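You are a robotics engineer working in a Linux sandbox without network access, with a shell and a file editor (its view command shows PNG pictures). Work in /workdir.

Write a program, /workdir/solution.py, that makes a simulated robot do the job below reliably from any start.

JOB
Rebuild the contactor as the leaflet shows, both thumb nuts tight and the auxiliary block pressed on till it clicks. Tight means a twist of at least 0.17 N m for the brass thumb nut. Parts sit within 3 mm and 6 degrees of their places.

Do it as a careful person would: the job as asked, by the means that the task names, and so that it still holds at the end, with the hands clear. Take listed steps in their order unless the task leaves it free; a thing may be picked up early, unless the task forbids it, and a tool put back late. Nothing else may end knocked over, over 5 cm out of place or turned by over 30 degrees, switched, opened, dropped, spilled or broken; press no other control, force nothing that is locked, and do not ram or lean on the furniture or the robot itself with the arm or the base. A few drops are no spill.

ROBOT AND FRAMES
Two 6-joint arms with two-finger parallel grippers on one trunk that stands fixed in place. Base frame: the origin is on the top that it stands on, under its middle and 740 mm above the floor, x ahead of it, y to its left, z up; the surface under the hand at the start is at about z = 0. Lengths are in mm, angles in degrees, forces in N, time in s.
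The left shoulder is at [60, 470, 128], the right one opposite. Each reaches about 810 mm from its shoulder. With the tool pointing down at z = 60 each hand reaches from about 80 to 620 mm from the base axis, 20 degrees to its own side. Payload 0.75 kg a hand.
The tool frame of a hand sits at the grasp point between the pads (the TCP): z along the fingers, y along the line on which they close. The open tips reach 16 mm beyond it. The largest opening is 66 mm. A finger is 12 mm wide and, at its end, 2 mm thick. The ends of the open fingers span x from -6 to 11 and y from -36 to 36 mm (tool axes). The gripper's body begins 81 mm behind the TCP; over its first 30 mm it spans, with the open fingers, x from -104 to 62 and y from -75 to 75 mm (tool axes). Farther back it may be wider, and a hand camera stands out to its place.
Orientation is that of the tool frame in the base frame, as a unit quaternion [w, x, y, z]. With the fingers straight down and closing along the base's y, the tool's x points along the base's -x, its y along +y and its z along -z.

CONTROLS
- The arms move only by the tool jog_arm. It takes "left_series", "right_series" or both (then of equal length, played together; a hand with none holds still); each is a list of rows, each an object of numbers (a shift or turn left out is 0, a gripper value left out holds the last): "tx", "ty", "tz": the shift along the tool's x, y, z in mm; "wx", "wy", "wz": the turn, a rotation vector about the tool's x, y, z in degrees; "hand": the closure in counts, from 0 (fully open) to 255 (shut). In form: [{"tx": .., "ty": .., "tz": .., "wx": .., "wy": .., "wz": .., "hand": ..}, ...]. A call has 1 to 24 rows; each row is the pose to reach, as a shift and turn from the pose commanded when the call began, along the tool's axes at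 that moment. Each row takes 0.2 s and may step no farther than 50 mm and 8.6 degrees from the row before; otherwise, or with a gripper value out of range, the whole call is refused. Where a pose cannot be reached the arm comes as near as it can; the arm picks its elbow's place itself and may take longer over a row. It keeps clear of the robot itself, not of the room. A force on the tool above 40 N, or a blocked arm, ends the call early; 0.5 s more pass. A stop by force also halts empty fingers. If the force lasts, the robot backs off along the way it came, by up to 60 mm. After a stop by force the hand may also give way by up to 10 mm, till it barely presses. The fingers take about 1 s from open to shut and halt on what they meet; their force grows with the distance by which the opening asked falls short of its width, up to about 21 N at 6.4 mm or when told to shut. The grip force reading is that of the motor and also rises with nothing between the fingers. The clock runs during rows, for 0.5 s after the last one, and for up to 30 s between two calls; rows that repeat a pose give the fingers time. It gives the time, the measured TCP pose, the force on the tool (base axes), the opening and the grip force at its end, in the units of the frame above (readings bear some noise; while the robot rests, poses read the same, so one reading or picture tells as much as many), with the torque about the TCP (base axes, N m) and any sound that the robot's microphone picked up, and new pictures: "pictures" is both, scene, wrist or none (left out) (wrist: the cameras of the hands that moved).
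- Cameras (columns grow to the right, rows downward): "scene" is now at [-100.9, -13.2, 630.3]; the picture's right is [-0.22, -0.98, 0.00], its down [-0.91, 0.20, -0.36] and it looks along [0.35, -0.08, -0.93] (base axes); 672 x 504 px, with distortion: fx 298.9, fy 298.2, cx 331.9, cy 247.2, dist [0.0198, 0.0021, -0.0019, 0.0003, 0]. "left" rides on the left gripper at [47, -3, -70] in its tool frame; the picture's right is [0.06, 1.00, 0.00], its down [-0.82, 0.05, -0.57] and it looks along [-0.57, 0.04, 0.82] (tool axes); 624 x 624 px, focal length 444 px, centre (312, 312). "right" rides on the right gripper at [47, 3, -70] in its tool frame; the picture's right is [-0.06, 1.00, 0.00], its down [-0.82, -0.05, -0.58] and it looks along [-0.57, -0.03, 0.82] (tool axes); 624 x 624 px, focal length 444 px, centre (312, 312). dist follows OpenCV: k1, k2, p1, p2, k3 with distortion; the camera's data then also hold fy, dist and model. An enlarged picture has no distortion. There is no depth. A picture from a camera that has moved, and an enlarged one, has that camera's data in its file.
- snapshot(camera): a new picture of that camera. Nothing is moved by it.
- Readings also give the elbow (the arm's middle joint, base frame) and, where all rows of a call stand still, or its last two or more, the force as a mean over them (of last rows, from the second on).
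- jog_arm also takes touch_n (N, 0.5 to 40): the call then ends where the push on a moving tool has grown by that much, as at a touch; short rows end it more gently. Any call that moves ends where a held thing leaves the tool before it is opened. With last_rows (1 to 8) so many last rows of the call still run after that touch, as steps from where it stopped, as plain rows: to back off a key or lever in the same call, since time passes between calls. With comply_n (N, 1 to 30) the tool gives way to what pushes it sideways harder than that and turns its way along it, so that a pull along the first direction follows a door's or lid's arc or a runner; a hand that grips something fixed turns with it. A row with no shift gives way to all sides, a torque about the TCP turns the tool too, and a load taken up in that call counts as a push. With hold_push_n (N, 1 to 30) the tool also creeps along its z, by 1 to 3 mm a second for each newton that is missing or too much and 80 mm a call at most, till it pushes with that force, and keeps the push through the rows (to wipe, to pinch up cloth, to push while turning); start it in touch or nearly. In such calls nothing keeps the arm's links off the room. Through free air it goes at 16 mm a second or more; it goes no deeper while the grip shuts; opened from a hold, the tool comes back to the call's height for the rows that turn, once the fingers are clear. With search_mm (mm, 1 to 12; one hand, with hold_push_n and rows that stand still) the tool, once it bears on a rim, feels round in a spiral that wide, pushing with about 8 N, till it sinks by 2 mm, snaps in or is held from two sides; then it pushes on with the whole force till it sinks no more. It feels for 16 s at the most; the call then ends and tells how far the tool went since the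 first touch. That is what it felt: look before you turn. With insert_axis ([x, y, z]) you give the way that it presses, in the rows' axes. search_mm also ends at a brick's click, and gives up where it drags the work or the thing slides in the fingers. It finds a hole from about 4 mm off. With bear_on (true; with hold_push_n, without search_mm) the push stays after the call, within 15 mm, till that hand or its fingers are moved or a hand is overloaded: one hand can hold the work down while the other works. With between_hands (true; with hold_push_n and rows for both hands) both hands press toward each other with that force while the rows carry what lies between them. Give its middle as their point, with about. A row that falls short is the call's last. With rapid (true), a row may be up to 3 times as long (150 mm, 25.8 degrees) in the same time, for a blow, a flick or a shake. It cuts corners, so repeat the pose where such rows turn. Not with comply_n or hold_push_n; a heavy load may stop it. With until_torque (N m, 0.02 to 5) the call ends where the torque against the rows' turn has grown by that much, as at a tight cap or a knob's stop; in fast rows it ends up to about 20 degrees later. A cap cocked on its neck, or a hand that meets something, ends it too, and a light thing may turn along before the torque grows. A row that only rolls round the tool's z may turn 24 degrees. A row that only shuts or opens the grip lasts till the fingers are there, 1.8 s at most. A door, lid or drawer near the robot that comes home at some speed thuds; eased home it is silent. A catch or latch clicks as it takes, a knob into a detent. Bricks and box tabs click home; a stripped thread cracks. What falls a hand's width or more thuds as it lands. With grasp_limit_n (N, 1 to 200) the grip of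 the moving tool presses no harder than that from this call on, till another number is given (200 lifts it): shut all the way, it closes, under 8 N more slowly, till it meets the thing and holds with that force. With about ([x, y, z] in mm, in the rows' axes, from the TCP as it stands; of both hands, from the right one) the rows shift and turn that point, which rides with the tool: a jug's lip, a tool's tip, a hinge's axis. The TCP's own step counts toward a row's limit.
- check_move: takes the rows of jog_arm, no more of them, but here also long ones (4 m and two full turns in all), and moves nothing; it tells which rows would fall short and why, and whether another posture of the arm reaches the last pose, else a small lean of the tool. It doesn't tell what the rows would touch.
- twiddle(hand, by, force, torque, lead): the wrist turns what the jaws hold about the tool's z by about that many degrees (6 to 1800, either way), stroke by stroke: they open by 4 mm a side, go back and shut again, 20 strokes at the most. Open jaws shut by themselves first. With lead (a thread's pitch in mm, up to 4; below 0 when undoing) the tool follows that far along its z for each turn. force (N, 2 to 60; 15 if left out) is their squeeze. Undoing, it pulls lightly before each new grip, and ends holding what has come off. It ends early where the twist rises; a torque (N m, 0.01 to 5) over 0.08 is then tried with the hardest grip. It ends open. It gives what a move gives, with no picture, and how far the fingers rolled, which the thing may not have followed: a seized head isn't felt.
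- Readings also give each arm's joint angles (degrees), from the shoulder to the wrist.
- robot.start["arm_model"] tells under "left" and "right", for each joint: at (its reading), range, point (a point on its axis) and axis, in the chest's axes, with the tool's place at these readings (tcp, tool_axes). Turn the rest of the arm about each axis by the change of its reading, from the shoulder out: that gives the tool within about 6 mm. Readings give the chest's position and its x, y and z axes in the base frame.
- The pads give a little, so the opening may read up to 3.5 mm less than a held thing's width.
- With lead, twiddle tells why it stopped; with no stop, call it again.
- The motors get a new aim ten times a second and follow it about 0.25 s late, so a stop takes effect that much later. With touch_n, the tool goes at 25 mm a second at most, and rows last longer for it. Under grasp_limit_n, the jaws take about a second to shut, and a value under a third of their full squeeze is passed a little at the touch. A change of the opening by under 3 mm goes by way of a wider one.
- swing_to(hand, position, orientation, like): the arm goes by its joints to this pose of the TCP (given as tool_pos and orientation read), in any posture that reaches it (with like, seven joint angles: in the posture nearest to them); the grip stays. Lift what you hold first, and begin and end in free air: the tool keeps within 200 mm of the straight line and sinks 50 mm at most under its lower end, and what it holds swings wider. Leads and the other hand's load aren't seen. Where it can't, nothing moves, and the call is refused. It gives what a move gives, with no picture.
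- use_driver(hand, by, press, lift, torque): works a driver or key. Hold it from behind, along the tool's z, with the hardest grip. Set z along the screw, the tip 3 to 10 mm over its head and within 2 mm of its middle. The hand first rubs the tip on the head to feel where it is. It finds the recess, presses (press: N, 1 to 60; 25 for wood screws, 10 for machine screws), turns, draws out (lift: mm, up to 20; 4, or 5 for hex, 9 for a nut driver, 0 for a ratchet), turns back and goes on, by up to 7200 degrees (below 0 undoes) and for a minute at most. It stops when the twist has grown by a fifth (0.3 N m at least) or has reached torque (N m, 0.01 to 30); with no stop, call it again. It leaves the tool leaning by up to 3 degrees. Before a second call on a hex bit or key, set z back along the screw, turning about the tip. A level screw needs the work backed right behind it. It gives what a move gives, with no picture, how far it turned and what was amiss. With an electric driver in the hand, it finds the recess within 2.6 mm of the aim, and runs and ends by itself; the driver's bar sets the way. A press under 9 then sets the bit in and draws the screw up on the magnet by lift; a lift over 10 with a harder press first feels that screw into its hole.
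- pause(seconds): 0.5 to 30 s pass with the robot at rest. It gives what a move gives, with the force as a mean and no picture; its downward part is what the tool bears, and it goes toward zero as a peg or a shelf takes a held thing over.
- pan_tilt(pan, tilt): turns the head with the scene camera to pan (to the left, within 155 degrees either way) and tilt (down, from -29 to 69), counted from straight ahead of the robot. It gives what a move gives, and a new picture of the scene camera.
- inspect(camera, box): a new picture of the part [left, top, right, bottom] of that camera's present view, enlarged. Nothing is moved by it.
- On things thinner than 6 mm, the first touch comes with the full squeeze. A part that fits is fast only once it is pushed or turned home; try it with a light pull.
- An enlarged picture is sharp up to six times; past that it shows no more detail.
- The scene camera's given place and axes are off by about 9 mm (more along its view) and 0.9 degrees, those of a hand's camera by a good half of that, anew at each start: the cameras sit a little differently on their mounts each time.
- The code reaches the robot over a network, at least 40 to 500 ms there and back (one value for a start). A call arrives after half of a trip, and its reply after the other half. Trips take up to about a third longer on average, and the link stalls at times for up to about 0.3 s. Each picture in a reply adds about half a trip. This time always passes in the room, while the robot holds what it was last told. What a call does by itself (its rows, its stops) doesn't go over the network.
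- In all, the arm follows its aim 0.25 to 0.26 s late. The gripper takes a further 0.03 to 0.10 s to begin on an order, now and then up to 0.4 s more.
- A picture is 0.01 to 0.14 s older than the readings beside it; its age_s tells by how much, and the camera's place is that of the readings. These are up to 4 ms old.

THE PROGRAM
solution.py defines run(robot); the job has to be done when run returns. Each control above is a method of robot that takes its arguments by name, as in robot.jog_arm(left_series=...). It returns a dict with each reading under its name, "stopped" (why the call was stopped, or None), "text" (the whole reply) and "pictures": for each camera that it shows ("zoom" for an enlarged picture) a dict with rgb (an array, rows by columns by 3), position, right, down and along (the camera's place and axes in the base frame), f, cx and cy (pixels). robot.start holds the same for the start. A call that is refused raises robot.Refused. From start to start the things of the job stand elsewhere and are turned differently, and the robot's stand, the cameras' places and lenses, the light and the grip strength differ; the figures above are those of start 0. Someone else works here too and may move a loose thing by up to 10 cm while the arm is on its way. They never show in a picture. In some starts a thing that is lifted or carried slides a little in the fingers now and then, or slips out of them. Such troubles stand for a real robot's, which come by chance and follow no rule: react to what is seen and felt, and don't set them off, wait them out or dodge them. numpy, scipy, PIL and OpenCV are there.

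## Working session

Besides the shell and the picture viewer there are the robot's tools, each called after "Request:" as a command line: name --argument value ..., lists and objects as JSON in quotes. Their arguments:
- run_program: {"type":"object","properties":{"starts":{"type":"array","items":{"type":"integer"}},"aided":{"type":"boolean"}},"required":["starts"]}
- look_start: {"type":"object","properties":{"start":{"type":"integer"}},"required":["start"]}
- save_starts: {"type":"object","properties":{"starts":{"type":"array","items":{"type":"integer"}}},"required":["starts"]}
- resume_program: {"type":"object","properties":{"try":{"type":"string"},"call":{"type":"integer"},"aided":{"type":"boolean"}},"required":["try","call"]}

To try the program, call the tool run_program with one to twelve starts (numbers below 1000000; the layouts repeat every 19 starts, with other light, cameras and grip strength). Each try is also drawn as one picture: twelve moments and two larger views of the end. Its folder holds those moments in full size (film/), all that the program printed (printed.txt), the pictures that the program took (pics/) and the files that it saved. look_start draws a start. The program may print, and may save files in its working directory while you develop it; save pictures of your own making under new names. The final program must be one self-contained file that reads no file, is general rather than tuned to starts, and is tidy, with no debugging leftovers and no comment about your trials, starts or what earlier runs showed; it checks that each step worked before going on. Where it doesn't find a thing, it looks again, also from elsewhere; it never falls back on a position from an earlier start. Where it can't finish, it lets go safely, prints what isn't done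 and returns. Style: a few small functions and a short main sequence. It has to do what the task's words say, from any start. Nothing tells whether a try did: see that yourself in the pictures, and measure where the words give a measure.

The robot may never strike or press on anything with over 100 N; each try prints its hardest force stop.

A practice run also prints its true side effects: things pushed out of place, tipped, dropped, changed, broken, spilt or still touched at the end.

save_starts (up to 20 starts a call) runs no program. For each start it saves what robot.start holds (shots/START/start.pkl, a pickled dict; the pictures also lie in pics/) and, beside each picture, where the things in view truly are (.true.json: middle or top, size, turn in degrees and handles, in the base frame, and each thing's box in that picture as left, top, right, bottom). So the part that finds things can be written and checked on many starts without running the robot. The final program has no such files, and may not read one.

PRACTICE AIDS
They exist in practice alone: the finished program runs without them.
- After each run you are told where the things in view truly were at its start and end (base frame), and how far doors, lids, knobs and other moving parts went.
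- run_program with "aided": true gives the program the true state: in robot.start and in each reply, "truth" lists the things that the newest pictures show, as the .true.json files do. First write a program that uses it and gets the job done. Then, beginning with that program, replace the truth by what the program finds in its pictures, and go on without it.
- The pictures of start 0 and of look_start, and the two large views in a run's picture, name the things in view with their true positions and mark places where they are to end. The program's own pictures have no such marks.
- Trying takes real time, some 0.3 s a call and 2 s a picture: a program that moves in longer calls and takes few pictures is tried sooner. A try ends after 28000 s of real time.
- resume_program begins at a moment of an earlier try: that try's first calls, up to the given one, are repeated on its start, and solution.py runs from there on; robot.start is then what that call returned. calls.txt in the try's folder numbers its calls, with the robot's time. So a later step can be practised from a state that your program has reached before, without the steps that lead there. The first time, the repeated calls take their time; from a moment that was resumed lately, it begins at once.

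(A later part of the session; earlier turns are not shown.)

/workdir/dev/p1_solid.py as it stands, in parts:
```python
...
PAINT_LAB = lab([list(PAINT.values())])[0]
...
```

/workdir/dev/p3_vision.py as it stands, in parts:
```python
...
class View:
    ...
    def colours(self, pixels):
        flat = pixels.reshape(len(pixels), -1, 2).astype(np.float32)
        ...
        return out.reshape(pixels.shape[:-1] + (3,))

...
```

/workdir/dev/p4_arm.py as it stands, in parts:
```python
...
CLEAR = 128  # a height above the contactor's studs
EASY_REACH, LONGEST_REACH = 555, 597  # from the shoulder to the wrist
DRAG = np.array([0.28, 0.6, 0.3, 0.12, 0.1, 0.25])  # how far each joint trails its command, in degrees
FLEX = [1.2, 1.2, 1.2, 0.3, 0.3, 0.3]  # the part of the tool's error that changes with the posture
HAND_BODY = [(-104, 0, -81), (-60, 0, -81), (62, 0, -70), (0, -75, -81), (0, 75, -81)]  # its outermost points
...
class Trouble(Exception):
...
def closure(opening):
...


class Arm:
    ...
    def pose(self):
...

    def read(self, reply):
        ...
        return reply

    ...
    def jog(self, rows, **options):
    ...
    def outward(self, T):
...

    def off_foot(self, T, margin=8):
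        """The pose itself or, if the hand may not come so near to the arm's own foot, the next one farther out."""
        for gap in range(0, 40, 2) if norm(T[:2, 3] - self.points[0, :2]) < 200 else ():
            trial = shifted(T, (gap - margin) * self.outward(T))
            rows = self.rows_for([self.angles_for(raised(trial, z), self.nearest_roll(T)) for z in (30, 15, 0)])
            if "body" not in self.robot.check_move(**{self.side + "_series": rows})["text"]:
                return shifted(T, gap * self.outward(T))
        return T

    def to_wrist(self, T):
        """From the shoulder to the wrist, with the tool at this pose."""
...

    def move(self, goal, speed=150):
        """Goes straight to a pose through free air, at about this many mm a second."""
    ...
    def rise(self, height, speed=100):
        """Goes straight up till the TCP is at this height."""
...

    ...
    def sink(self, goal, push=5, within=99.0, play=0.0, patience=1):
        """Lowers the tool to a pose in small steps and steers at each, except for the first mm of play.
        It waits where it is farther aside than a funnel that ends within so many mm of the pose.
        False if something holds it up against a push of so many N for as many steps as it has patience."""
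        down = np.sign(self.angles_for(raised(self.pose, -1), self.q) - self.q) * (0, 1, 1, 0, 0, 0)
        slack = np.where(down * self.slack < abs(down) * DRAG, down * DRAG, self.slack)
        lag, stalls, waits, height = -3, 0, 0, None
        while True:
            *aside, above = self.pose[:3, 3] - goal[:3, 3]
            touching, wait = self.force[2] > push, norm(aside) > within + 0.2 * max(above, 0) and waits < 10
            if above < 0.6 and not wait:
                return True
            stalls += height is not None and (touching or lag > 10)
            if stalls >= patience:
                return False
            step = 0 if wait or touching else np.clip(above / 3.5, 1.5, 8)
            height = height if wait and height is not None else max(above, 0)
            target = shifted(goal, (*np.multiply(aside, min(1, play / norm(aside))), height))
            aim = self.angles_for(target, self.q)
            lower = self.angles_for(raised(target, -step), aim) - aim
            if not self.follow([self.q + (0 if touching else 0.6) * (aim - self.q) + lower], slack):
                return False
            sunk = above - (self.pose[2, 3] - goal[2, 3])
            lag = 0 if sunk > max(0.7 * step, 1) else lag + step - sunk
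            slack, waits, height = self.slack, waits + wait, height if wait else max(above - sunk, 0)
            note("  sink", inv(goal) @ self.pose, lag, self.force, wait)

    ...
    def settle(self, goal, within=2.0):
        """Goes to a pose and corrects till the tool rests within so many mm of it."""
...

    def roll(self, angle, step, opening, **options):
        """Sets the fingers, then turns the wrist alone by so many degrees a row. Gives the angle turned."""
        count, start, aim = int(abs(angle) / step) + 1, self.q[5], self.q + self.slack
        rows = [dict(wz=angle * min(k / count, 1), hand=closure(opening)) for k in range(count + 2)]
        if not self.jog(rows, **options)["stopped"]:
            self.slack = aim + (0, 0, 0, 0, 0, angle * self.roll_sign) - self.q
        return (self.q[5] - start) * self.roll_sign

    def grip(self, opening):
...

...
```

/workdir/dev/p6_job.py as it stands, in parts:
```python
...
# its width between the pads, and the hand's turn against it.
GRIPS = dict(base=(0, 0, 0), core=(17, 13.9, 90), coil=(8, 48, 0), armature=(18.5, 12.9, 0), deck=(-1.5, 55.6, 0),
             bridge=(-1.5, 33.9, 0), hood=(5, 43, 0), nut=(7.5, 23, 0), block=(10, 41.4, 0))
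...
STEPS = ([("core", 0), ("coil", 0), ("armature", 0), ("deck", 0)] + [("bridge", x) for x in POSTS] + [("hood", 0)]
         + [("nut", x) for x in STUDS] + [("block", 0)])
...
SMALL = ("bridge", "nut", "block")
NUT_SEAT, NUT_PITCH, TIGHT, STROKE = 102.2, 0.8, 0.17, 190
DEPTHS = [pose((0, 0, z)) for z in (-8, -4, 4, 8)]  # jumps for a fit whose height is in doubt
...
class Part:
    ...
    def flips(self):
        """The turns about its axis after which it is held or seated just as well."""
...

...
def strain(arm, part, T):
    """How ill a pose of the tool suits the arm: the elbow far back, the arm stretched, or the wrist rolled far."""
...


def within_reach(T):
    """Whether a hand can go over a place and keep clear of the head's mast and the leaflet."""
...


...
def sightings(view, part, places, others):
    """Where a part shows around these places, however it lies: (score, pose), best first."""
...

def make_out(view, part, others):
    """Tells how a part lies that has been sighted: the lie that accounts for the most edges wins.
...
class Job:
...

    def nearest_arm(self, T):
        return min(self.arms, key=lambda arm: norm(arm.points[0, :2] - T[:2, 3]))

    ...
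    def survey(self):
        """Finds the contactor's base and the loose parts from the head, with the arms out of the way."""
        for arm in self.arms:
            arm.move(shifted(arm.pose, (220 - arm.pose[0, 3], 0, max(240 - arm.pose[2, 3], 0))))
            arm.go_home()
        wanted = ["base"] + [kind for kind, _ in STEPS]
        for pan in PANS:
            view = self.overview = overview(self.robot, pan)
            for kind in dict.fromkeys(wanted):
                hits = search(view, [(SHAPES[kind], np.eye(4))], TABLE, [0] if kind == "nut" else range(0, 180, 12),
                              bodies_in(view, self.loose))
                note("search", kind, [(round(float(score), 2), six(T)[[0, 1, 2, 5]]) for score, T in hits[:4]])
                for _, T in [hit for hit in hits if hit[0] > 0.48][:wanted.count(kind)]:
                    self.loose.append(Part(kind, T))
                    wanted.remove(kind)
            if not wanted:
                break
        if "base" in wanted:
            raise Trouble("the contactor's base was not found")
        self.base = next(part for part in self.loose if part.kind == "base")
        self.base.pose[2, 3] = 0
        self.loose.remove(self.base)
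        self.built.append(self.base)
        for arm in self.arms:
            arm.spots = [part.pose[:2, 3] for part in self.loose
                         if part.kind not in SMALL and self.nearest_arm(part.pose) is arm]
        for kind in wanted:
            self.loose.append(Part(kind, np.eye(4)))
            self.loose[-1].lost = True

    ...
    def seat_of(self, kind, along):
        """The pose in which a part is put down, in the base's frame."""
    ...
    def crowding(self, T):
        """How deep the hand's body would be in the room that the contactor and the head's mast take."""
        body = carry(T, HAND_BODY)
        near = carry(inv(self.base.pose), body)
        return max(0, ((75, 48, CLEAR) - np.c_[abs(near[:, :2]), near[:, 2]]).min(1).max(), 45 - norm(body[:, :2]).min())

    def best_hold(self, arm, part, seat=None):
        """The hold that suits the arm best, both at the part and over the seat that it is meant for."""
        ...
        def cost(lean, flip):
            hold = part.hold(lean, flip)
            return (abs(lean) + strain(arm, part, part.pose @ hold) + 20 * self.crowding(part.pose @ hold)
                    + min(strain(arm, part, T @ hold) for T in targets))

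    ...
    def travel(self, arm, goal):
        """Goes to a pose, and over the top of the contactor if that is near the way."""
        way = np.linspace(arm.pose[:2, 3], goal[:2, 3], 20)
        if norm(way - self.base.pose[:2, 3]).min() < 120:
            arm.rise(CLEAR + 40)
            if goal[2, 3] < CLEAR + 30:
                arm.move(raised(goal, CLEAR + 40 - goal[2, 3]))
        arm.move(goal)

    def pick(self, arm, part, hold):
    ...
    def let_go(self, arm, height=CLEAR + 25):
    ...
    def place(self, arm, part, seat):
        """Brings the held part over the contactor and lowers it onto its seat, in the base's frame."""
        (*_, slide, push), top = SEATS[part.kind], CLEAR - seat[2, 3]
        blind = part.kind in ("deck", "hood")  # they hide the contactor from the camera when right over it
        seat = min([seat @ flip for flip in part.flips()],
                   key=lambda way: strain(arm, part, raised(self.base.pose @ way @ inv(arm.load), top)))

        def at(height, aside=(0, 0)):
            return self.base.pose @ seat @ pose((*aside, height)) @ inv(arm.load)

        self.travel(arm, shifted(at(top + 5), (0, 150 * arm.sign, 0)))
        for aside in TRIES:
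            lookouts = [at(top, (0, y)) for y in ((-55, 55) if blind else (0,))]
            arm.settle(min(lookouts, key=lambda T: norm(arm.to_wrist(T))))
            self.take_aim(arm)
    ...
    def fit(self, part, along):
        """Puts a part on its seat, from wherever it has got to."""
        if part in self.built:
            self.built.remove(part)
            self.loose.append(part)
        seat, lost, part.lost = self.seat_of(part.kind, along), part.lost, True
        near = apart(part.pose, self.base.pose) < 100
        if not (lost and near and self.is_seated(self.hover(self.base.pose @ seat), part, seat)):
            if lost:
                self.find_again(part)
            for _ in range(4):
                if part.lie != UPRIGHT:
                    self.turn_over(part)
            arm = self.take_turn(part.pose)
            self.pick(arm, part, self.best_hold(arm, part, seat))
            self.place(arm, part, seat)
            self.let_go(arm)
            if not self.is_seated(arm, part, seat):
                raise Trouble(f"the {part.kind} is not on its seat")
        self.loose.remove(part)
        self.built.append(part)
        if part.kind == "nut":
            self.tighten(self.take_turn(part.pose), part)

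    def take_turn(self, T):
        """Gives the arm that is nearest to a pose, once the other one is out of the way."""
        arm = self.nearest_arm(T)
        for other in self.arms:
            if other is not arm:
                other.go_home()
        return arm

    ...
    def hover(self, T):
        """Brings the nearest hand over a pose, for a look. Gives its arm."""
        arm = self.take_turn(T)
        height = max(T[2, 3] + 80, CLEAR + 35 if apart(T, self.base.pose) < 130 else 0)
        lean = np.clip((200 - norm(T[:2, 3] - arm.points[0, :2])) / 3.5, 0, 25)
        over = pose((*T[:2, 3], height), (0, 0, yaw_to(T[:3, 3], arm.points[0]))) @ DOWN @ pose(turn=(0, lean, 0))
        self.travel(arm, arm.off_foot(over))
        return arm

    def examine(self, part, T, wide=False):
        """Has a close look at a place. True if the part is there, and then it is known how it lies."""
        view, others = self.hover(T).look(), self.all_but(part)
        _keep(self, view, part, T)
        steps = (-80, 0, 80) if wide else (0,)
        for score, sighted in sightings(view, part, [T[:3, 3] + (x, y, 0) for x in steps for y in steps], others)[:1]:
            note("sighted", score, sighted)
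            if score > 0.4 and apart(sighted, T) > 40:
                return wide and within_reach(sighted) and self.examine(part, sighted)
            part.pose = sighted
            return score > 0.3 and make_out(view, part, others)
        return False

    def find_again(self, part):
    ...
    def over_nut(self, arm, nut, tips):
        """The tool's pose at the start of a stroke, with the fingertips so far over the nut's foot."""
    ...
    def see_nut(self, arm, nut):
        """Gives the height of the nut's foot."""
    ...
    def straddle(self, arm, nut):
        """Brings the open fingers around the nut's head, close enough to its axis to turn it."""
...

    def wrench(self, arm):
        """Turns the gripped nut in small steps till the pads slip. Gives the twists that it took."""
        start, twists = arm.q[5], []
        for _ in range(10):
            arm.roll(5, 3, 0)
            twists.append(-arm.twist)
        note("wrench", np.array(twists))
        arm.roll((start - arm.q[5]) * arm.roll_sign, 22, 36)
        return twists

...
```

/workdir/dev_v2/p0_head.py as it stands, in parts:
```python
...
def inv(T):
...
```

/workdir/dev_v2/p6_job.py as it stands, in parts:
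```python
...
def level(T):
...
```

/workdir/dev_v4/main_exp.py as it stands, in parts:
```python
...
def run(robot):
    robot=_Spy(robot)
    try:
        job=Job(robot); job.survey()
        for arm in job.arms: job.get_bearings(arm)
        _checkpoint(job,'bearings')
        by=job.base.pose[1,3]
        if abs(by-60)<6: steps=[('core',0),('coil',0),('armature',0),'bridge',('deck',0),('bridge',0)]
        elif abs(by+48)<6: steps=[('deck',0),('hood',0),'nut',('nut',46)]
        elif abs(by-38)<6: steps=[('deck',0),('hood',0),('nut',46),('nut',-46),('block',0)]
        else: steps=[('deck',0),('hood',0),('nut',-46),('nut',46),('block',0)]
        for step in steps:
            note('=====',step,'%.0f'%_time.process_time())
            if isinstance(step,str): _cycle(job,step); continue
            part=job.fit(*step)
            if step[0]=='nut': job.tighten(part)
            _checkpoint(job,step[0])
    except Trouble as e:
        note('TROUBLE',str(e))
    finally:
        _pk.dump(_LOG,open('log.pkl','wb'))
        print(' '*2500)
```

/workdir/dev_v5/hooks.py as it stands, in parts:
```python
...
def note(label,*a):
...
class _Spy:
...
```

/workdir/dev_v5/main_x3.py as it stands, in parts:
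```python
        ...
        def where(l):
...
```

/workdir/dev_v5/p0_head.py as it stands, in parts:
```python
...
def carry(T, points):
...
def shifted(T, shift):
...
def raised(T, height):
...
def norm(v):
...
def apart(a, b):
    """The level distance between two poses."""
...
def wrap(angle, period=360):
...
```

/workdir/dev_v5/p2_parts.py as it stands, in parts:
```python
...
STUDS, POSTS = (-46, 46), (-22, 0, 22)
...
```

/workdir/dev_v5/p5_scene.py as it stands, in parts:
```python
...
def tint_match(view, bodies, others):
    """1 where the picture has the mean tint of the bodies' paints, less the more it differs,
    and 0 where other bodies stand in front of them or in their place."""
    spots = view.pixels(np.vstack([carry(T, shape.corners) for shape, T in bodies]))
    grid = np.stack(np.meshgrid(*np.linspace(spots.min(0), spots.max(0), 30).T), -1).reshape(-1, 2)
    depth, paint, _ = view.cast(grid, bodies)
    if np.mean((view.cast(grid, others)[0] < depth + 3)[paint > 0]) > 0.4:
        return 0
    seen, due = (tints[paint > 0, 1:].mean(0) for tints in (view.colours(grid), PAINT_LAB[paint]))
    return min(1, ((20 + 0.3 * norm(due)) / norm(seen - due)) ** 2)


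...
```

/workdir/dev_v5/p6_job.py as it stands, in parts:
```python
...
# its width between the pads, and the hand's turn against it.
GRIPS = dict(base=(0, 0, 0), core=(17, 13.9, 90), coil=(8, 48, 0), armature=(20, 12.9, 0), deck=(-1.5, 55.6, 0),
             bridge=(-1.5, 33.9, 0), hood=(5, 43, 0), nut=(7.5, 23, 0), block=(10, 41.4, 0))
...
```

```bash
cd /workdir; cp -r dev dev_v6; python3 - <<'E'
import re
def sub(path,a,b,cnt=1):
    s=open(path).read(); assert s.count(a)>=1,(path,a); s=s.replace(a,b,cnt); open(path,'w').write(s)
J='dev/p6_job.py'; A='dev/p4_arm.py'; S='dev/p5_scene.py'
sub(J,'armature=(18.5, 12.9, 0)','armature=(20, 12.9, 0)')
# glare
sub(S,'''    seen, due = (tints[paint > 0, 1:].mean(0) for tints in (view.colours(grid), PAINT_LAB[paint]))
    return min(1, ((20 + 0.3 * norm(due)) / norm(seen - due)) ** 2)''',
'''    colours = view.colours(grid)
    weights = (paint > 0) * np.where((colours[:, 0] > 96) & (norm(colours[:, 1:]) < 15), 0.05, 1)  # glare has no tint
    seen, due = (weights @ tints[:, 1:] / weights.sum() for tints in (colours, PAINT_LAB[paint]))
    return min(1, ((20 + 0.3 * norm(due)) / norm(seen - due)) ** 2)''')
# arm
sub(A,'''    def off_foot(self, T, margin=8):''','''    def reach(self, T):
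        """The level distance from the shoulder to a pose."""
        return norm(T[:2, 3] - self.points[0, :2])

    def off_foot(self, T, margin=8):''')
sub(A,'if norm(T[:2, 3] - self.points[0, :2]) < 200 else ():','if self.reach(T) < NEAR_FOOT else ():')
sub(A,'DRAG = np','NEAR_FOOT, SURE_REACH = 200, 540  # from the shoulder to the fingers, on the level\nDRAG = np')
sub(A,'''        down = np.sign(''','''        if norm(self.to_wrist(goal)) > LONGEST_REACH:
            raise Trouble(f"the {self.side} arm can't reach so far")
        down = np.sign(''')
sub(A,'''        """Sets the fingers, then turns the wrist alone by so many degrees a row. Gives the angle turned."""
        count, start, aim = int(abs(angle) / step) + 1, self.q[5], self.q + self.slack
        rows = [dict(wz=angle * min(k / count, 1), hand=closure(opening)) for k in range(count + 2)]
        if not self.jog(rows, **options)["stopped"]:
            self.slack = aim + (0, 0, 0, 0, 0, angle * self.roll_sign) - self.q
        return (self.q[5] - start) * self.roll_sign
''','''        """Sets the fingers, then turns the wrist alone by so many degrees a row. Gives why it stopped short."""
        count, aim = int(abs(angle) / step) + 1, self.q + self.slack
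        rows = [dict(wz=angle * min(k / count, 1), hand=closure(opening)) for k in range(count + 2)]
        stopped = self.jog(rows, **options)["stopped"]
        if not stopped:
            self.slack = aim + (0, 0, 0, 0, 0, angle * self.roll_sign) - self.q
        return str(stopped or "")

    def wring(self, angle, step, torque, opening):
        """A stroke of the wrist with shut fingers, and back with open ones. True if it met with this torque."""
        start = self.q[5]
        stopped = self.roll(angle, step, 0, until_torque=torque)
        note("wrung", abs(self.q[5] - start), self.twist, self.opening, self.force)
        self.roll((start - self.q[5]) * self.roll_sign, 22, opening)
        return "torque" in stopped
''')
sub(J,'key=lambda arm: norm(arm.points[0, :2] - T[:2, 3]))','key=lambda arm: arm.reach(T))')
sub(J,'lean = np.clip((200 - norm(T[:2, 3] - arm.points[0, :2])) / 3.5, 0, 25)','lean = np.clip((NEAR_FOOT - arm.reach(T)) / 3.5, 0, 25)')
sub(J,'''        """How deep the hand's body would be in the room that the contactor and the head's mast take."""
        body = carry(T, HAND_BODY)
        near = carry(inv(self.base.pose), body)
        return max(0, ((75, 48, CLEAR) - np.c_[abs(near[:, :2]), near[:, 2]]).min(1).max(), 45 - norm(body[:, :2]).min())
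''','''        """How deep the hand would be in the room that the contactor, the head's mast and the leaflet take."""
        body = carry(T, HAND_BODY)
        near = carry(inv(self.base.pose), body)
        return max(0, ((75, 48, CLEAR) - np.c_[abs(near[:, :2]), near[:, 2]]).min(1).max(),
                   45 - norm(body[:, :2]).min(), body[:, 0].max() - 345)

    def stud_in_way(self, T):
        """Whether the fingers would meet a stud as they shut on a nut that lies on the hood."""
        studs = carry(inv(T) @ self.base.pose, [(x, 0, 113) for x in STUDS])
        return ((abs(studs[:, 0] - 2.5) < 14) & (abs(abs(studs[:, 1]) - 15) < 10) & (studs[:, 2] < 25)).any()
''')
sub(J,'''+ 20 * self.crowding(part.pose @ hold)
                    + min(''','''+ 20 * self.crowding(part.pose @ hold)
                    + 300 * self.stud_in_way(part.pose @ hold) + min(''')
sub(J,'''        """Goes to a pose, and over the top of the contactor if that is near the way."""
        way = np.linspace(arm.pose[:2, 3], goal[:2, 3], 20)
        if norm(way - self.base.pose[:2, 3]).min() < 120:
            arm.rise(CLEAR + 40)
            if goal[2, 3] < CLEAR + 30:
                arm.move(raised(goal, CLEAR + 40 - goal[2, 3]))
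        arm.move(goal)
''','''        """Goes to a pose: over the top of the contactor if that is near the way,
        and without turning the hand close to the arm's own foot."""
        first, last = (shifted(T, max(NEAR_FOOT - arm.reach(T), 0) * arm.outward(T)) for T in (arm.pose, goal))
        if norm(np.linspace(first[:2, 3], last[:2, 3], 20) - self.base.pose[:2, 3]).min() < 120:
            first = raised(first, max(CLEAR + 40 - first[2, 3], 0))
            last = raised(last, CLEAR + 40 - last[2, 3]) if last[2, 3] < CLEAR + 30 else last
        for T in (first, last, goal):
            if not np.allclose(T, arm.pose, atol=2) or T is goal:
                arm.move(T)
''')
sub(J,'''        seat = min([seat @ flip for flip in part.flips()],
                   key=lambda way: strain(arm, part, raised(self.base.pose @ way @ inv(arm.load), top)))
''','''
        def cost(way):
            T = self.base.pose @ way @ inv(arm.load)
            return strain(arm, part, raised(T, top)) + 300 * (part.round and self.stud_in_way(T))

        seat = min([seat @ flip for flip in part.flips()], key=cost)
''')
sub(J,'''            arm = self.take_turn(part.pose)
            self.pick(arm, part, self.best_hold(arm, part, seat))
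''','''            arm = self.take_turn(part.pose, self.base.pose @ seat)
            if part.kind == "nut" and arm.reach(self.base.pose @ seat) > SURE_REACH:
                self.hand_over(arm, part)
                arm = self.take_turn(self.base.pose @ seat)
            self.pick(arm, part, self.best_hold(arm, part, seat))
''')
sub(J,'''    def take_turn(self, T):
        """Gives the arm that is nearest to a pose, once the other one is out of the way."""
        arm = self.nearest_arm(T)
''','''    def hand_over(self, arm, nut):
        """Lays a nut on the hood, between its window and a free stud, where the other arm can take it."""
        spots = [self.seat_of("nut", x) @ pose((0, 0, -5.5)) for x in (-29, 29)]
        spots = [T for T in spots if all(apart(self.base.pose @ T, part.pose) > 25 for part in self.built)]
        spot = min(spots, key=lambda T: arm.reach(self.base.pose @ T))
        self.pick(arm, nut, self.best_hold(arm, nut, spot))
        self.place(arm, nut, spot)
        self.let_go(arm)
        nut.pose = level(nut.pose)

    def take_turn(self, *poses):
        """Gives the arm that is nearest to some poses, once the other one is out of the way."""
        arm = self.nearest_arm(*poses)
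''')
sub(J,'''    def nearest_arm(self, T):
        return min(self.arms, key=lambda arm: arm.reach(T))''','''    def nearest_arm(self, *poses):
        return min(self.arms, key=lambda arm: max(map(arm.reach, poses)))''')
sub(J,'''        for score, sighted in sightings(view, part, [T[:3, 3] + (x, y, 0) for x in steps for y in steps], others)[:1]:
            note("sighted", score, sighted)
            if score > 0.4 and apart(sighted, T) > 40:
                return wide and within_reach(sighted) and self.examine(part, sighted)
            part.pose = sighted
            return score > 0.3 and make_out(view, part, others)
        return False
''','''        for score, sighted in sightings(view, part, [T[:3, 3] + (x, y, 0) for x in steps for y in steps], others):
            note("sighted", score, sighted)
            if score > 0.3 and apart(sighted, T) < 40:
                part.pose = sighted
                return make_out(view, part, others)
            if score > 0.4 and wide and within_reach(sighted):
                return self.examine(part, sighted)
        return False
''')
s=open(J).read()
i=s.index('    def wrench(self, arm):')
s=s[:i]+'''    def run_down(self, arm, nut):
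        """Turns a nut down its stud, stroke by stroke, till it bears on the hood."""
        for stroke in range(30):
            self.straddle(arm, nut)
            met = arm.wring(STROKE, 10, 0.12, NUT_GAP)
            if not met and stroke % 3 < 2:
                nut.pose = raised(nut.pose, -NUT_PITCH * STROKE / 360)
            elif self.see_nut(arm, nut) < NUT_SEAT + 1 and met:
                return
        raise Trouble("a nut did not run down")

    def wrench(self, arm, nut):
        """Tightens a nut in short, brisk strokes; in long or slow ones it would creep out of the pads."""
        for _ in range(8):
            self.straddle(arm, nut)
            if arm.wring(30, 10, TIGHT, NUT_GAP):
                return
            self.see_nut(arm, nut)
        raise Trouble("a nut did not get tight")

    def tighten(self, arm, nut):
        arm.grip(NUT_GAP)
        arm.move(shifted(self.over_nut(arm, nut, 40), (0, 120 * arm.sign, 0)))
        arm.settle(self.over_nut(arm, nut, 30))
        self.see_nut(arm, nut)
        self.run_down(arm, nut)
        self.wrench(arm, nut)
        self.let_go(arm)
'''
s=s.replace('NUT_SEAT, NUT_PITCH, TIGHT, STROKE = 102.2, 0.8, 0.17, 190','NUT_SEAT, NUT_PITCH, NUT_GAP, TIGHT, STROKE = 102.2, 0.8, 36, 0.2, 190')
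open(J,'w').write(s)
E
cat > dev/main_twist.py <<'E'
def _rel(job,nut):
    tr=job.robot.snapshot(camera='scene').get('truth',[])
    b=[t for t in tr if 'base' in t['name']]; n=[t for t in tr if 'nut' in t['name'] and norm(np.array(t['centre'][:2])-nut.pose[:2,3])<25]
    return (int(wrap(n[0]['yaw']-b[0]['yaw'])),int(b[0]['yaw']),[int(v) for v in b[0]['centre'][:2]]) if b and n else None
_run_down=Job.run_down
def run_down(job,arm,nut):
    note('PUT ON',_rel(job,nut)); _run_down(job,arm,nut); note('DOWN',_rel(job,nut))
def wrench(job,arm,nut):
    job._k=getattr(job,'_k',0)+1
    ways=[(30,10),(40,20)][::1 if job._k%2 else -1]
    for angle,step in [ways[0]]*3+[ways[1]]*2:
        job.straddle(arm,nut); met=arm.wring(angle,step,TIGHT,NUT_GAP); note('STROKE',step,met,_rel(job,nut)); job.see_nut(arm,nut)
Job.run_down=run_down; Job.wrench=wrench
STEPS[:]=[('deck',0),('hood',0),('nut',46),('nut',-46)]
_run=run
def run(robot):
    robot=_Spy(robot)
    try:
        _run(robot)
    finally:
        _pk.dump(_LOG,open('log.pkl','wb'))
        print(' '*2500)
E
cat dev/p7_run.py | head -20; cat dev/t_ex.py
```

```text
def run(robot):
    job, to_do = Job(robot), list(STEPS)
    try:
        job.survey()
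        for arm in job.arms:
            job.insist(job.get_bearings, arm)
        for kind, along in STEPS:
            note("=====", kind, along, "%.0f" % _time.process_time())
            job.insist(job.fit, next(part for part in job.loose if part.kind == kind), along)
            to_do.pop(0)
        print("The contactor is rebuilt.")
    except Trouble as trouble:
        print(f"Given up, as {trouble}. Not fitted: {', '.join(kind for kind, _ in to_do)}.")
    try:
        job.back_off()
    except Trouble as trouble:
        print(f"The hands are not parked, as {trouble}.")
import sys,glob
sys.argv=sys.argv[1:]
sys.path.insert(0,'/workdir')
import solution as S
from solution import *
import pickle,time
S._SAVE=False; _note=S.note
LAST={}
S.note=lambda l,*a: LAST.__setitem__(l,a)
for f in sys.argv:
    d=pickle.load(open(f,'rb'))
    e=d['eye']; view=View(dict(rgb=d['rgb'],f=d['f'],cx=d['centre'][0]+.5,cy=d['centre'][1]+.5,position=e[:3,3],right=e[:3,0],down=e[:3,1],along=e[:3,2]))
    view.eye,view.doubt,view.hidden=e,d['doubt'],[(Shape(s),a) for s,a in d['hidden']]
    others=[Part(k,T,l) for k,T,l in d['others']]; part=Part(d['kind'],d['T'])
    t0=time.time()
    for score,s in sightings(view,part,[d['T'][:3,3]],others)[:1]:
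        part.pose=s
        if score>.3 and apart(s,d['T'])<40:
            ok=make_out(view,part,others); real=any(norm(np.array(t['centre'][:2])-s[:2,3])<12 and t['centre'][2]<40 for t in d['truth'])
            if ok or real: print(f[-22:],d['kind'],'REAL' if real else 'false',ok,round(float(score),2),LAST['lies'][0][:2],six(part.pose)[2].round())
```

```bash
cd /workdir; python3 - <<'E'
def sub(path,a,b,cnt=1):
    s=open(path).read(); assert s.count(a)>=1,(path,a); s=s.replace(a,b,cnt); open(path,'w').write(s)
J='dev/p6_job.py'
sub(J,'''        for T in (first, last, goal):
            if not np.allclose(T, arm.pose, atol=2) or T is goal:
                arm.move(T)
''','''        for T, end in ((first, arm.pose), (last, goal)):
            if norm(T[:3, 3] - end[:3, 3]) > 2:
                arm.move(T)
        arm.move(goal)
''')
sub(J,'''        spots = [self.seat_of("nut", x) @ pose((0, 0, -5.5)) for x in (-29, 29)]
        spots = [T for T in spots if all(apart(self.base.pose @ T, part.pose) > 25 for part in self.built)]
        spot = min(spots, key=lambda T: arm.reach(self.base.pose @ T))
''','''        first = all(part.kind != "nut" for part in self.built)
        spot = min([pose((x, 0, NUT_SEAT)) for x in (29, -29)[:1 + first]], key=lambda T: arm.reach(self.base.pose @ T))
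''')
sub(J,'''        self.loose.remove(self.base)
''','''        if any(part.kind == "nut" and (inv(self.base.pose) @ part.pose)[0, 3] < 0 for part in self.loose):
            self.base.pose = self.base.pose @ pose(turn=(0, 0, 180))  # so that the far stud gets the first nut
        self.loose.remove(self.base)
''')
sub('dev/main_twist.py',"('nut',46),('nut',-46)","('nut',-46),('nut',46)")
E
./build.sh dev/main_twist.py; python3 dev/t_ex.py runs/032_start3/ex_12[45]*.pkl runs/032_start1/ex_16[1-6]*.pkl runs/031*/ex_*.pkl 2>&1 | cut -c1-170 | tail -40
```

```text
032_start3/ex_1247.pkl nut REAL True 0.93 [(37, 0.93, (0, 0), 1), (27, 0.8, (0, 180), 1)] 8.0
032_start3/ex_1253.pkl nut REAL True 0.94 [(38, 0.96, (0, 0), 1), (35, np.float64(0.93), (0, 180), 1)] 8.0
032_start3/ex_1259.pkl nut REAL True 0.94 [(37, 0.94, (0, 0), 1), (35, np.float64(0.88), (0, 180), 1)] 7.0
032_start1/ex_1619.pkl nut REAL True 0.94 [(35, 0.95, (0, 0), 1), (25, np.float64(0.72), (0, 180), 1)] 9.0
032_start1/ex_1632.pkl nut REAL True 0.93 [(35, 0.94, (0, 0), 1), (25, np.float64(0.75), (0, 180), 1)] 9.0
032_start1/ex_1639.pkl nut REAL True 0.92 [(35, 0.93, (0, 0), 2), (25, np.float64(0.75), (0, 180), 2)] 10.0
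031_start0/ex_0239.pkl nut REAL True 0.71 [(36, 0.98, (0, 180), 1), (28, 0.83, (0, 0), 1)] 7.0
031_start0/ex_0298.pkl nut REAL True 0.5 [(14, 0.69, (0, -90), 2), (9, 0.59, (0, -90), 5)] 10.0
031_start0/ex_0331.pkl nut REAL True 0.93 [(33, 0.92, (0, 0), 1), (25, 0.79, (0, 180), 1)] 9.0
031_start0/ex_0365.pkl nut REAL True 0.9 [(36, 0.92, (0, 0), 2), (26, 0.78, (0, 180), 2)] 9.0
031_start0/ex_0453.pkl block REAL True 0.79 [(59, 0.79, (0, 180), 1), (21, 0.62, (0, 180), 6)] 11.0
031_start0/ex_0516.pkl block REAL True 0.62 [(39, 0.66, (0, -90), 4), (17, 0.52, (0, -90), 6)] 9.0
031_start0/ex_0548.pkl block REAL True 0.74 [(83, 0.74, (0, 0), 1), (29, 0.63, (0, 180), 1)] 11.0
031_start0/ex_0585.pkl block REAL True 0.83 [(117, 0.83, (0, 0), 0), (49, 0.71, (0, 180), 1)] 11.0
31_start18/ex_0063.pkl deck REAL True 0.7 [(190, 0.71, (0, 0), 1), (-158, 0.17, (0, 0), 9)] 10.0
31_start18/ex_0163.pkl hood REAL True 0.87 [(111, 0.86, (0, 0), 0), (-92, 0.16, (0, 0), 6)] 10.0
031_start3/ex_0064.pkl core REAL True 0.84 [(99, 0.83, (90, -90), 1), (25, 0.51, (90, -90), 1)] 9.0
031_start3/ex_0099.pkl core REAL True 0.81 [(94, 0.81, (0, 0), 0), (-26, 0.28, (90, -90), 4)] 10.0
031_start3/ex_0134.pkl core REAL True 0.51 [(106, 0.85, (0, 0), 0), (-14, 0.34, (90, -90), 5)] 10.0
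031_start4/ex_0499.pkl deck REAL True 0.65 [(173, 0.65, (0, 0), 0), (-203, 0.12, (0, 0), 3)] 11.0
031_start4/ex_0725.pkl deck REAL True 0.64 [(168, 0.64, (0, 0), 0), (-198, 0.12, (0, 0), 4)] 11.0
031_start4/ex_0962.pkl deck REAL True 0.64 [(170, 0.64, (0, 0), 0), (-211, 0.1, (0, 0), 5)] 11.0
```

Request:
run_program --starts '[11,15,0,18]' --aided true

```text
start 11: the program ran to its end; ended at 1152 s after 615 calls; force stops 0; side effects: none; picture: runs/033_start11/film.png
truly, at the start (base frame, mm): contactor base middle [193.0, 61.0, 57.0], turned -85.0 degrees; iron core middle [63.0, 229.0, 28.0], turned -73.0 degrees; yellow coil middle [135.0, 236.0, 21.0], turned -87.0 degrees; red armature middle [208.0, 263.0, 31.0], turned -83.0 degrees; brown contact deck middle [45.0, -185.0, 16.0], turned -71.0 degrees; grey arc hood middle [132.0, -161.0, 25.0], turned -78.0 degrees; copper contact bridge middle [45.0, 323.0, 15.0], turned -74.0 degrees; copper contact bridge middle [116.0, 337.0, 15.0], turned -91.0 degrees; copper contact bridge middle [187.0, 351.0, 15.0], turned -70.0 degrees; brass thumb nut middle [71.0, -284.0, 18.0], turned -74.0 degrees; brass thumb nut middle [131.0, -267.0, 18.0], turned -74.0 degrees; white auxiliary block middle [205.0, -238.0, 27.0], turned -66.0 degrees; magnet board middle [125.0, 290.0, 5.0], turned -79.0 degrees; housing board middle [119.0, -198.0, 9.0], turned -74.0 degrees
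truly, at the end (base frame, mm): contactor base middle [161.0, 75.0, 57.0], turned -129.0 degrees; iron core middle [63.0, 229.0, 28.0], turned -73.0 degrees; yellow coil middle [135.0, 236.0, 21.0], turned -87.0 degrees; red armature middle [208.0, 263.0, 31.0], turned -83.0 degrees; brown contact deck middle [162.0, 75.0, 76.0], turned -129.0 degrees; grey arc hood middle [162.0, 75.0, 94.0], turned -129.0 degrees; copper contact bridge middle [45.0, 323.0, 15.0], turned -74.0 degrees; copper contact bridge middle [116.0, 337.0, 15.0], turned -91.0 degrees; copper contact bridge middle [187.0, 351.0, 15.0], turned -70.0 degrees; brass thumb nut middle [190.0, 111.0, 109.0], turned 85.0 degrees; brass thumb nut middle [132.0, 39.0, 109.0], turned -65.0 degrees; white auxiliary block middle [206.0, -238.0, 27.0], turned -66.0 degrees; magnet board middle [125.0, 290.0, 5.0], turned -79.0 degrees; housing board middle [120.0, -198.0, 9.0], turned -74.0 degrees; contactor leaflet middle [472.0, 48.0, 133.0], turned -75.0 degrees

start 15: the program ran to its end; ended at 1017 s after 571 calls; force stops 0; side effects: none; picture: runs/033_start15/film.png
truly, at the start (base frame, mm): contactor base middle [203.0, 46.0, 57.0], turned -107.0 degrees; iron core middle [39.0, 244.0, 28.0], turned -90.0 degrees; yellow coil middle [110.0, 229.0, 21.0], turned -104.0 degrees; red armature middle [187.0, 234.0, 31.0], turned -100.0 degrees; brown contact deck middle [24.0, -174.0, 16.0], turned -77.0 degrees; grey arc hood middle [112.0, -157.0, 25.0], turned -84.0 degrees; copper contact bridge middle [50.0, 339.0, 15.0], turned -91.0 degrees; copper contact bridge middle [121.0, 331.0, 15.0], turned -108.0 degrees; copper contact bridge middle [193.0, 323.0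, 15.0], turned -87.0 degrees; brass thumb nut middle [40.0, -274.0, 18.0], turned -80.0 degrees; brass thumb nut middle [101.0, -263.0, 18.0], turned -80.0 degrees; white auxiliary block middle [178.0, -241.0, 27.0], turned -72.0 degrees; magnet board middle [116.0, 284.0, 5.0], turned -96.0 degrees; contactor leaflet middle [463.0, -57.0, 133.0], turned -77.0 degrees
truly, at the end (base frame, mm): contactor base middle [208.0, 59.0, 57.0], turned -126.0 degrees; iron core middle [39.0, 244.0, 28.0], turned -90.0 degrees; yellow coil middle [110.0, 229.0, 21.0], turned -104.0 degrees; red armature middle [187.0, 234.0, 31.0], turned -100.0 degrees; brown contact deck middle [208.0, 59.0, 76.0], turned -126.0 degrees; grey arc hood middle [208.0, 59.0, 94.0], turned -126.0 degrees; copper contact bridge middle [50.0, 339.0, 15.0], turned -91.0 degrees; copper contact bridge middle [121.0, 331.0, 15.0], turned -108.0 degrees; copper contact bridge middle [193.0, 323.0, 15.0], turned -87.0 degrees; brass thumb nut middle [181.0, 22.0, 109.0], turned -146.0 degrees; brass thumb nut middle [235.0, 96.0, 109.0], turned -93.0 degrees; white auxiliary block middle [180.0, -240.0, 27.0], turned -71.0 degrees; magnet board middle [116.0, 284.0, 5.0], turned -96.0 degrees; housing board middle [97.0, -193.0, 9.0], turned -79.0 degrees; contactor leaflet middle [463.0, -57.0, 133.0], turned -77.0 degrees

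start 0: the program ran to its end; ended at 849 s after 472 calls; force stops 0; side effects: none; picture: runs/033_start0/film.png
truly, at the start (base frame, mm): contactor base middle [181.0, -48.0, 57.0], turned -88.0 degrees; iron core middle [18.0, 160.0, 28.0], turned -98.0 degrees; yellow coil middle [86.0, 135.0, 21.0], turned -112.0 degrees; red armature middle [163.0, 130.0, 31.0], turned -108.0 degrees; brown contact deck middle [12.0, -236.0, 16.0], turned -89.0 degrees; grey arc hood middle [102.0, -239.0, 25.0], turned -96.0 degrees; copper contact bridge middle [41.0, 253.0, 15.0], turned -99.0 degrees; copper contact bridge middle [111.0, 235.0, 15.0], turned -116.0 degrees; copper contact bridge middle [181.0, 218.0, 15.0], turned -95.0 degrees; brass thumb nut middle [7.0, -338.0, 18.0], turned -92.0 degrees; brass thumb nut middle [69.0, -340.0, 18.0], turned -92.0 degrees; white auxiliary block middle [149.0, -334.0, 27.0], turned -84.0 degrees; contactor leaflet middle [395.0, -181.0, 133.0], turned -87.0 degrees; magnet board middle [99.0, 189.0, 5.0], turned -104.0 degrees; housing board middle [79.0, -270.0, 9.0], turned -92.0 degrees
truly, at the end (base frame, mm): contactor base middle [177.0, -45.0, 57.0], turned -95.0 degrees; iron core middle [18.0, 160.0, 28.0], turned -98.0 degrees; yellow coil middle [86.0, 135.0, 21.0], turned -112.0 degrees; red armature middle [163.0, 130.0, 31.0], turned -108.0 degrees; brown contact deck middle [177.0, -46.0, 76.0], turned -95.0 degrees; grey arc hood middle [177.0, -46.0, 94.0], turned -95.0 degrees; copper contact bridge middle [41.0, 253.0, 15.0], turned -99.0 degrees; copper contact bridge middle [111.0, 235.0, 15.0], turned -116.0 degrees; copper contact bridge middle [181.0, 218.0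, 15.0], turned -95.0 degrees; brass thumb nut middle [173.0, -91.0, 109.0], turned -157.0 degrees; brass thumb nut middle [181.0, 0.0, 111.0], turned -38.0 degrees; white auxiliary block middle [150.0, -334.0, 27.0], turned -84.0 degrees; housing board middle [79.0, -270.0, 9.0], turned -92.0 degrees; magnet board middle [99.0, 189.0, 5.0], turned -104.0 degrees; contactor leaflet middle [395.0, -181.0, 133.0], turned -87.0 degrees

start 18: the program ran to its end; ended at 2262 s after 1445 calls; force stops 0; side effects: none; picture: runs/033_start18/film.png
truly, at the start (base frame, mm): contactor base middle [164.0, -40.0, 57.0], turned -96.0 degrees; iron core middle [52.0, 137.0, 28.0], turned -72.0 degrees; yellow coil middle [124.0, 145.0, 21.0], turned -86.0 degrees; red armature middle [195.0, 173.0, 31.0], turned -82.0 degrees; brown contact deck middle [26.0, -247.0, 16.0], turned -94.0 degrees; grey arc hood middle [115.0, -258.0, 25.0], turned -101.0 degrees; copper contact bridge middle [32.0, 230.0, 15.0], turned -73.0 degrees; copper contact bridge middle [102.0, 245.0, 15.0], turned -90.0 degrees; copper contact bridge middle [173.0, 260.0, 15.0], turned -69.0 degrees; brass thumb nut middle [11.0, -348.0, 18.0], turned -97.0 degrees; brass thumb nut middle [73.0, -355.0, 18.0], turned -97.0 degrees; white auxiliary block middle [153.0, -357.0, 27.0], turned -89.0 degrees; contactor leaflet middle [413.0, -122.0, 133.0], turned -78.0 degrees; magnet board middle [112.0, 198.0, 5.0], turned -78.0 degrees; housing board middle [90.0, -287.0, 9.0], turned -97.0 degrees
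truly, at the end (base frame, mm): contactor base middle [164.0, -31.0, 57.0], turned -110.0 degrees; iron core middle [52.0, 137.0, 28.0], turned -72.0 degrees; yellow coil middle [124.0, 145.0, 21.0], turned -86.0 degrees; red armature middle [195.0, 173.0, 31.0], turned -82.0 degrees; brown contact deck middle [164.0, -32.0, 76.0], turned -110.0 degrees; grey arc hood middle [164.0, -32.0, 94.0], turned -110.0 degrees; copper contact bridge middle [32.0, 230.0, 15.0], turned -73.0 degrees; copper contact bridge middle [102.0, 245.0, 15.0], turned -90.0 degrees; copper contact bridge middle [173.0, 260.0, 15.0], turned -69.0 degrees; brass thumb nut middle [148.0, -75.0, 109.0], turned -180.0 degrees; brass thumb nut middle [179.0, 12.0, 111.0], turned -37.0 degrees; white auxiliary block middle [153.0, -357.0, 27.0], turned -89.0 degrees; magnet board middle [112.0, 198.0, 5.0], turned -78.0 degrees; housing board middle [90.0, -287.0, 9.0], turned -97.0 degrees; contactor leaflet middle [413.0, -122.0, 133.0], turned -78.0 degrees
```

```bash
cd /workdir; for s in 11 15 0 18; do echo == $s; grep -E "=====|Mishap|PUT ON|DOWN|STROKE|Given|seen" runs/033_start$s/printed.txt | sed -E 's/ +/ /g' | cut -c1-100 | head -48 | tr '\n' ';' | cut -c1-2100; echo; done
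```

```text
== 11
 25 ===== deck 0 21; 66 seen [ 0.88 -0.17 -0.02 0.03 -0.37 0.12]; 71 ===== hood 0 25; 131 seen [ 0.98 0.3 0.63 0.07 -0.06 -0.04]; 136 ===== nut -46 31; 197 seen [-4.24 -7.53 3.27 -0.24 0.08 -0.31]; 223 seen [ 0.94 -0.14 0.34 0.33 -0.27 -0.01]; 270 seen [-0.49 -0.07 0.17 -2.47 1.44 0.55]; 281 PUT ON (-136, -85, [194, 62]); 348 DOWN (-129, -84, [192, 65]); 351 STROKE 10 True (-144, -84, [192, 65]); 355 STROKE 10 True (-145, -84, [192, 66]); 359 STROKE 10 True (-147, -84, [192, 66]); 378 STROKE 20 False (-148, -121, [163, 72]);Mishap: the contactor is not where it was.; 401 PUT ON (-148, -121, [163, 72]); 414 DOWN (-143, -122, [162, 73]); 417 STROKE 20 True (-144, -124, [161, 74]); 421 STROKE 20 True (-148, -126, [159, 75]); 425 STROKE 20 True (-138, -126, [159, 75]); 429 STROKE 10 True (-145, -126, [159, 75]); 433 STROKE 10 True (-146, -126, [159, 75]); 437 ===== nut 46 66; 466 seen [-0.56 -0.25 4.84 -0.62 0.43 0.14]; 483 seen [ 0.2 -0.04 5.01 -0.08 0.26 0.36]; 501 seen [ 0.23 -0.01 4.45 -0. -0.36 0.43]; 518 seen [-0.55 -0.39 -0.72 -1.8 0.09 0.01]; 529 PUT ON (82, -126, [159, 75]); 584 DOWN (82, -126, [160, 75]); 587 STROKE 10 True (67, -126, [160, 75]); 591 STROKE 10 True (67, -126, [160, 75]); 595 STROKE 10 True (73, -126, [160, 75]); 599 STROKE 20 True (70, -128, [161, 75]); 607 STROKE 20 True (64, -129, [161, 75]);

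== 15
 25 ===== deck 0 20; 70 seen [ 0.5 -0.27 -0.54 0.56 -0.1 0.04]; 75 ===== hood 0 25; 135 seen [ 0.66 -0.25 0.5 -0.54 -0.03 0.04]; 140 ===== nut -46 31; 172 seen [-0.39 -0.36 0.57 -0.46 0.07 -0.33]; 215 seen [ 0.03 -0.87 -0.35 1.94 0.03 -0.64]; 229 PUT ON (46, -107, [203, 47]); 274 DOWN (47, -107, [203, 49]); 277 STROKE 10 True (36, -107, [203, 49]); 281 STROKE 10 True (35, -107, [203, 49]); 285 STROKE 10 True (34, -107, [203, 49]); 289 STROKE 20 True (33, -107, [203, 49]); 293 STROKE 20 True (33, -107, [203, 49]); 297 ===== nut 46 45; 338 seen [ 0.39 -0.36 -0.37 0. 0.25 0.12]; 349 PUT ON (-2, -107, [203, 49]); 475 DOWN (-7, -112, [198, 55]); 478 STROKE 20 True (-18, -112, [198, 55]); 482 STROKE 20 True (-22, -112, [198, 55]); 486 STROKE 20 True (-23, -113, [199, 58]); 494 STROKE 10 True (-22, -117, [202, 59]); 504 STROKE 10 True (-22, -123, [206, 58]);Mishap: the contactor is not where it was.; 527 PUT ON (-22, -123, [206, 58]); 539 DOWN (-22, -123, [206, 58]); 542 STROKE 10 True (-22, -123, [206, 58]); 546 STROKE 10 True (-22, -124, [207, 58]); 555 STROKE 10 True (-23, -124, [207, 59]); 559 STROKE 20 True (-14, -124, [207, 59]); 563 STROKE 20 True (-20, -126, [208, 59]);

== 0
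 26 ===== deck 0 20; 72 seen [ 0.28 -0.61 0.1 0.08 -0.19 0.02]; 77 ===== hood 0 24; 120 seen [ 0.89 -0.37 3.44 -0.34 -0.04 0.06]; 125 ===== nut -46 29; 170 seen [-0.15 0.33 -1.52 -1.22 -0.17 -0.26]; 181 PUT ON (-94, -88, [181, -50]); 279 DOWN (65, -90, [180, -50]); 291 STROKE 10 False (62, -92, [179, -47]); 304 STROKE 10 False (61, -94, [178, -44]); 314 STROKE 10 False (59, -94, [177, -45]); 318 STROKE 20 False (58, -94, [178, -45]); 322 STROKE 20 False (57, -94, [178, -45]); 326 ===== nut 46 48; 378 seen [ 0.81 -0.23 -2.17 0.22 1.09 -0.33]; 391 PUT ON (-40, -94, [178, -44]); 446 DOWN (-51, -95, [177, -45]); 449 STROKE 20 False (-60, -95, [178, -45]); 453 STROKE 20 False (-61, -95, [178, -45]); 457 STROKE 20 True (-61, -95, [178, -45]); 461 STROKE 10 False (-62, -95, [177, -45]); 465 STROKE 10 False (-62, -95, [177, -45]);

== 18
 25 ===== deck 0 21; 81 seen [ 0.3 -0.97 0.41 0.06 -0.07 0.16]; 86 ===== hood 0 25;Mishap: the hood left the fingers.; 170 seen [ 0.75 0.21 3.4 -0.36 0.35 0.12]; 175 ===== nut -46 51; 221 seen [-0.05 -0.14 -1.9 -1.04 -0.09 -0.61]; 237 PUT ON (-88, -96, [164, -40]); 308 DOWN (96, -95, [163, -38]); 314 STROKE 10 False (76, -95, [163, -38]); 324 STROKE 10 False (71, -95, [163, -37]); 328 STROKE 10 False (69, -95, [163, -37]); 332 STROKE 20 True (67, -95, [163, -37]); 344 STROKE 20 True (66, -95, [163, -37]); 348 ===== nut 46 64; 410 seen [-0.1 -0.88 -0.96 0.52 -0.69 0.08]; 420 PUT ON (-59, -95, [163, -37]);Mishap: a nut did not run down.; 573 PUT ON (-38, -98, [162, -37]);Mishap: a nut did not run down.; 698 PUT ON (-61, -98, [162, -37]);Mishap: a nut did not run down.; 861 PUT ON (-84, -100, [163, -36]);Mishap: a nut did not run down.;1019 PUT ON (-83, -101, [162, -37]);Mishap: a nut did not run down.;1184 PUT ON (-83, -100, [164, -36]);Mishap: a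 nut did not run down.;1347 PUT ON (32, -106, [162, -33]);1364 DOWN (-54, -106, [162, -34]);1367 STROKE 20 True (-69, -107, [162, -33]);1380 STROKE 20 False (-69, -110, [164, -32]);1391 STROKE 20 True (-69, -110, [164, -32]);1404 STROKE 10 False (-69, -110, [164, -31]);1438 STROKE 10 False (-70, -110, [164, -31]);
```

```bash
cd /workdir; f(){ awk -v a=$2 -v b=$3 '$1>=a && $1<=b' runs/$1/printed.txt | grep -E "wrung| nut \[|seated|PUT|DOWN" | sed -E 's/ +/ /g' | awk '{ if($2=="wrung") printf "%s w%d t%.2f o%s; ", $1,$3,$4,$5; else if($2=="nut") { gsub(/[\[\]]/," "); printf "\n%s Z%s miss %s,%s,%s; ", $1,$5,$9,$10,$11} else print }' | cut -c1-200 | head -${4:-40}; }; f 033_start0 378 466; echo; f 033_start18 410 580 24
```

```text
 382 seated 0.93 [ 0.4 0.32 -1.45 -0.1 -0.21 -0.03]

390 Z106.49 miss -2.62,2.43,-25.68;  391 PUT ON (-40, -94, [178, -44])

411 Z106.46 miss -2.06,-0.17,-0.36; 
417 Z106.56 miss -0.59,0.72,1.31; 418 w189 t-0.18 o22.7; 420 w189 t-0.11 o22.7; 422 w188 t-0.07 o22.6; 
424 Z105.64 miss 0.81,-0.58,1.18; 425 w188 t-0.08 o22.8; 427 w189 t-0.10 o23.1; 429 w189 t-0.09 o22.7; 
431 Z104.59 miss -0.48,-0.56,0.28; 432 w189 t-0.09 o22.3; 434 w189 t-0.11 o22.7; 436 w189 t-0.05 o22.7; 
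438 Z103.85 miss -0.16,-0.18,-0.47; 439 w189 t-0.06 o23.0; 441 w188 t-0.11 o22.6; 443 w112 t0.20 o22.8; 
445 Z102.77 miss -0.4,-0.98,-1.28;  446 DOWN (-51, -95, [177, -45])
447 w38 t-0.20 o22.6; 
450 Z102.74 miss 0.39,0.28,-1.32; 451 w38 t-0.15 o22.8; 
454 Z102.8 miss -0.23,0.05,-1.26; 455 w38 t-0.05 o22.9; 
458 Z102.84 miss 0.44,0.46,-1.22; 459 w28 t-0.16 o22.5; 
462 Z102.93 miss 0.72,0.94,-1.01; 463 w28 t-0.20 o22.7; 
466 Z102.77 miss 1.07,0.63,-1.22; 

 414 seated 0.85 [ 0.42 -0.32 -1.62 0.23 -0.1 -0. ]

419 Z106.61 miss -1.2,1.73,-29.09;  420 PUT ON (-59, -95, [163, -37])

429 Z106.53 miss -0.04,-0.26,-0.19; 430 w189 t-0.10 o22.3; 
447 Z106.03 miss 0.3,0.64,-0.36; 448 w189 t-0.11 o22.7; 450 w154 t0.18 o22.7; 
452 Z105.79 miss 0.89,-0.04,0.9; 453 w5 t0.14 o22.7; 
455 Z105.75 miss 1.4,-0.51,0.83; 
466 Z105.83 miss 0.06,0.23,-1.04; 467 w101 t0.14 o22.5; 
469 Z105.61 miss 0.21,-0.02,-1.44; 470 w11 t0.21 o22.5; 
472 Z105.5 miss 0.97,-0.33,-1.56; 473 w14 t0.19 o22.8; 
475 Z105.43 miss 1.11,0.21,-1.73; 476 w3 t0.19 o22.5; 
478 Z105.3 miss 0.58,-0.34,-1.86; 479 w5 t0.17 o22.7; 
481 Z105.44 miss 0.77,-0.06,-1.76; 482 w9 t0.18 o22.5; 
484 Z105.36 miss 0.35,-0.4,-1.91; 485 w10 t0.18 o22.6; 
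487 Z105.47 miss 0.45,0.13,-1.93; 488 w14 t0.19 o22.5; 
490 Z105.44 miss 1.49,0.05,-2.06; 
495 Z105.43 miss 0.26,-0.05,1.74; 496 w41 t0.21 o22.7; 
498 Z105.43 miss 1.16,0.05,2.26; 499 w3 t0.19 o22.5; 
501 Z105.46 miss 0.92,-0.58,2.15; 502 w7 t0.21 o22.5; 
504 Z105.46 miss 0.99,0.14,2.19; 505 w10 t0.27 o22.7; 
507 Z105.48 miss 0.91,0.18,2.27; 508 w14 t0.21 o22.6; 
510 Z105.59 miss 0.68,0.23,2.27; 511 w2 t0.17 o22.7; 
513 Z105.38 miss 0.52,-0.42,1.95; 514 w3 t0.15 o22.6; 
```

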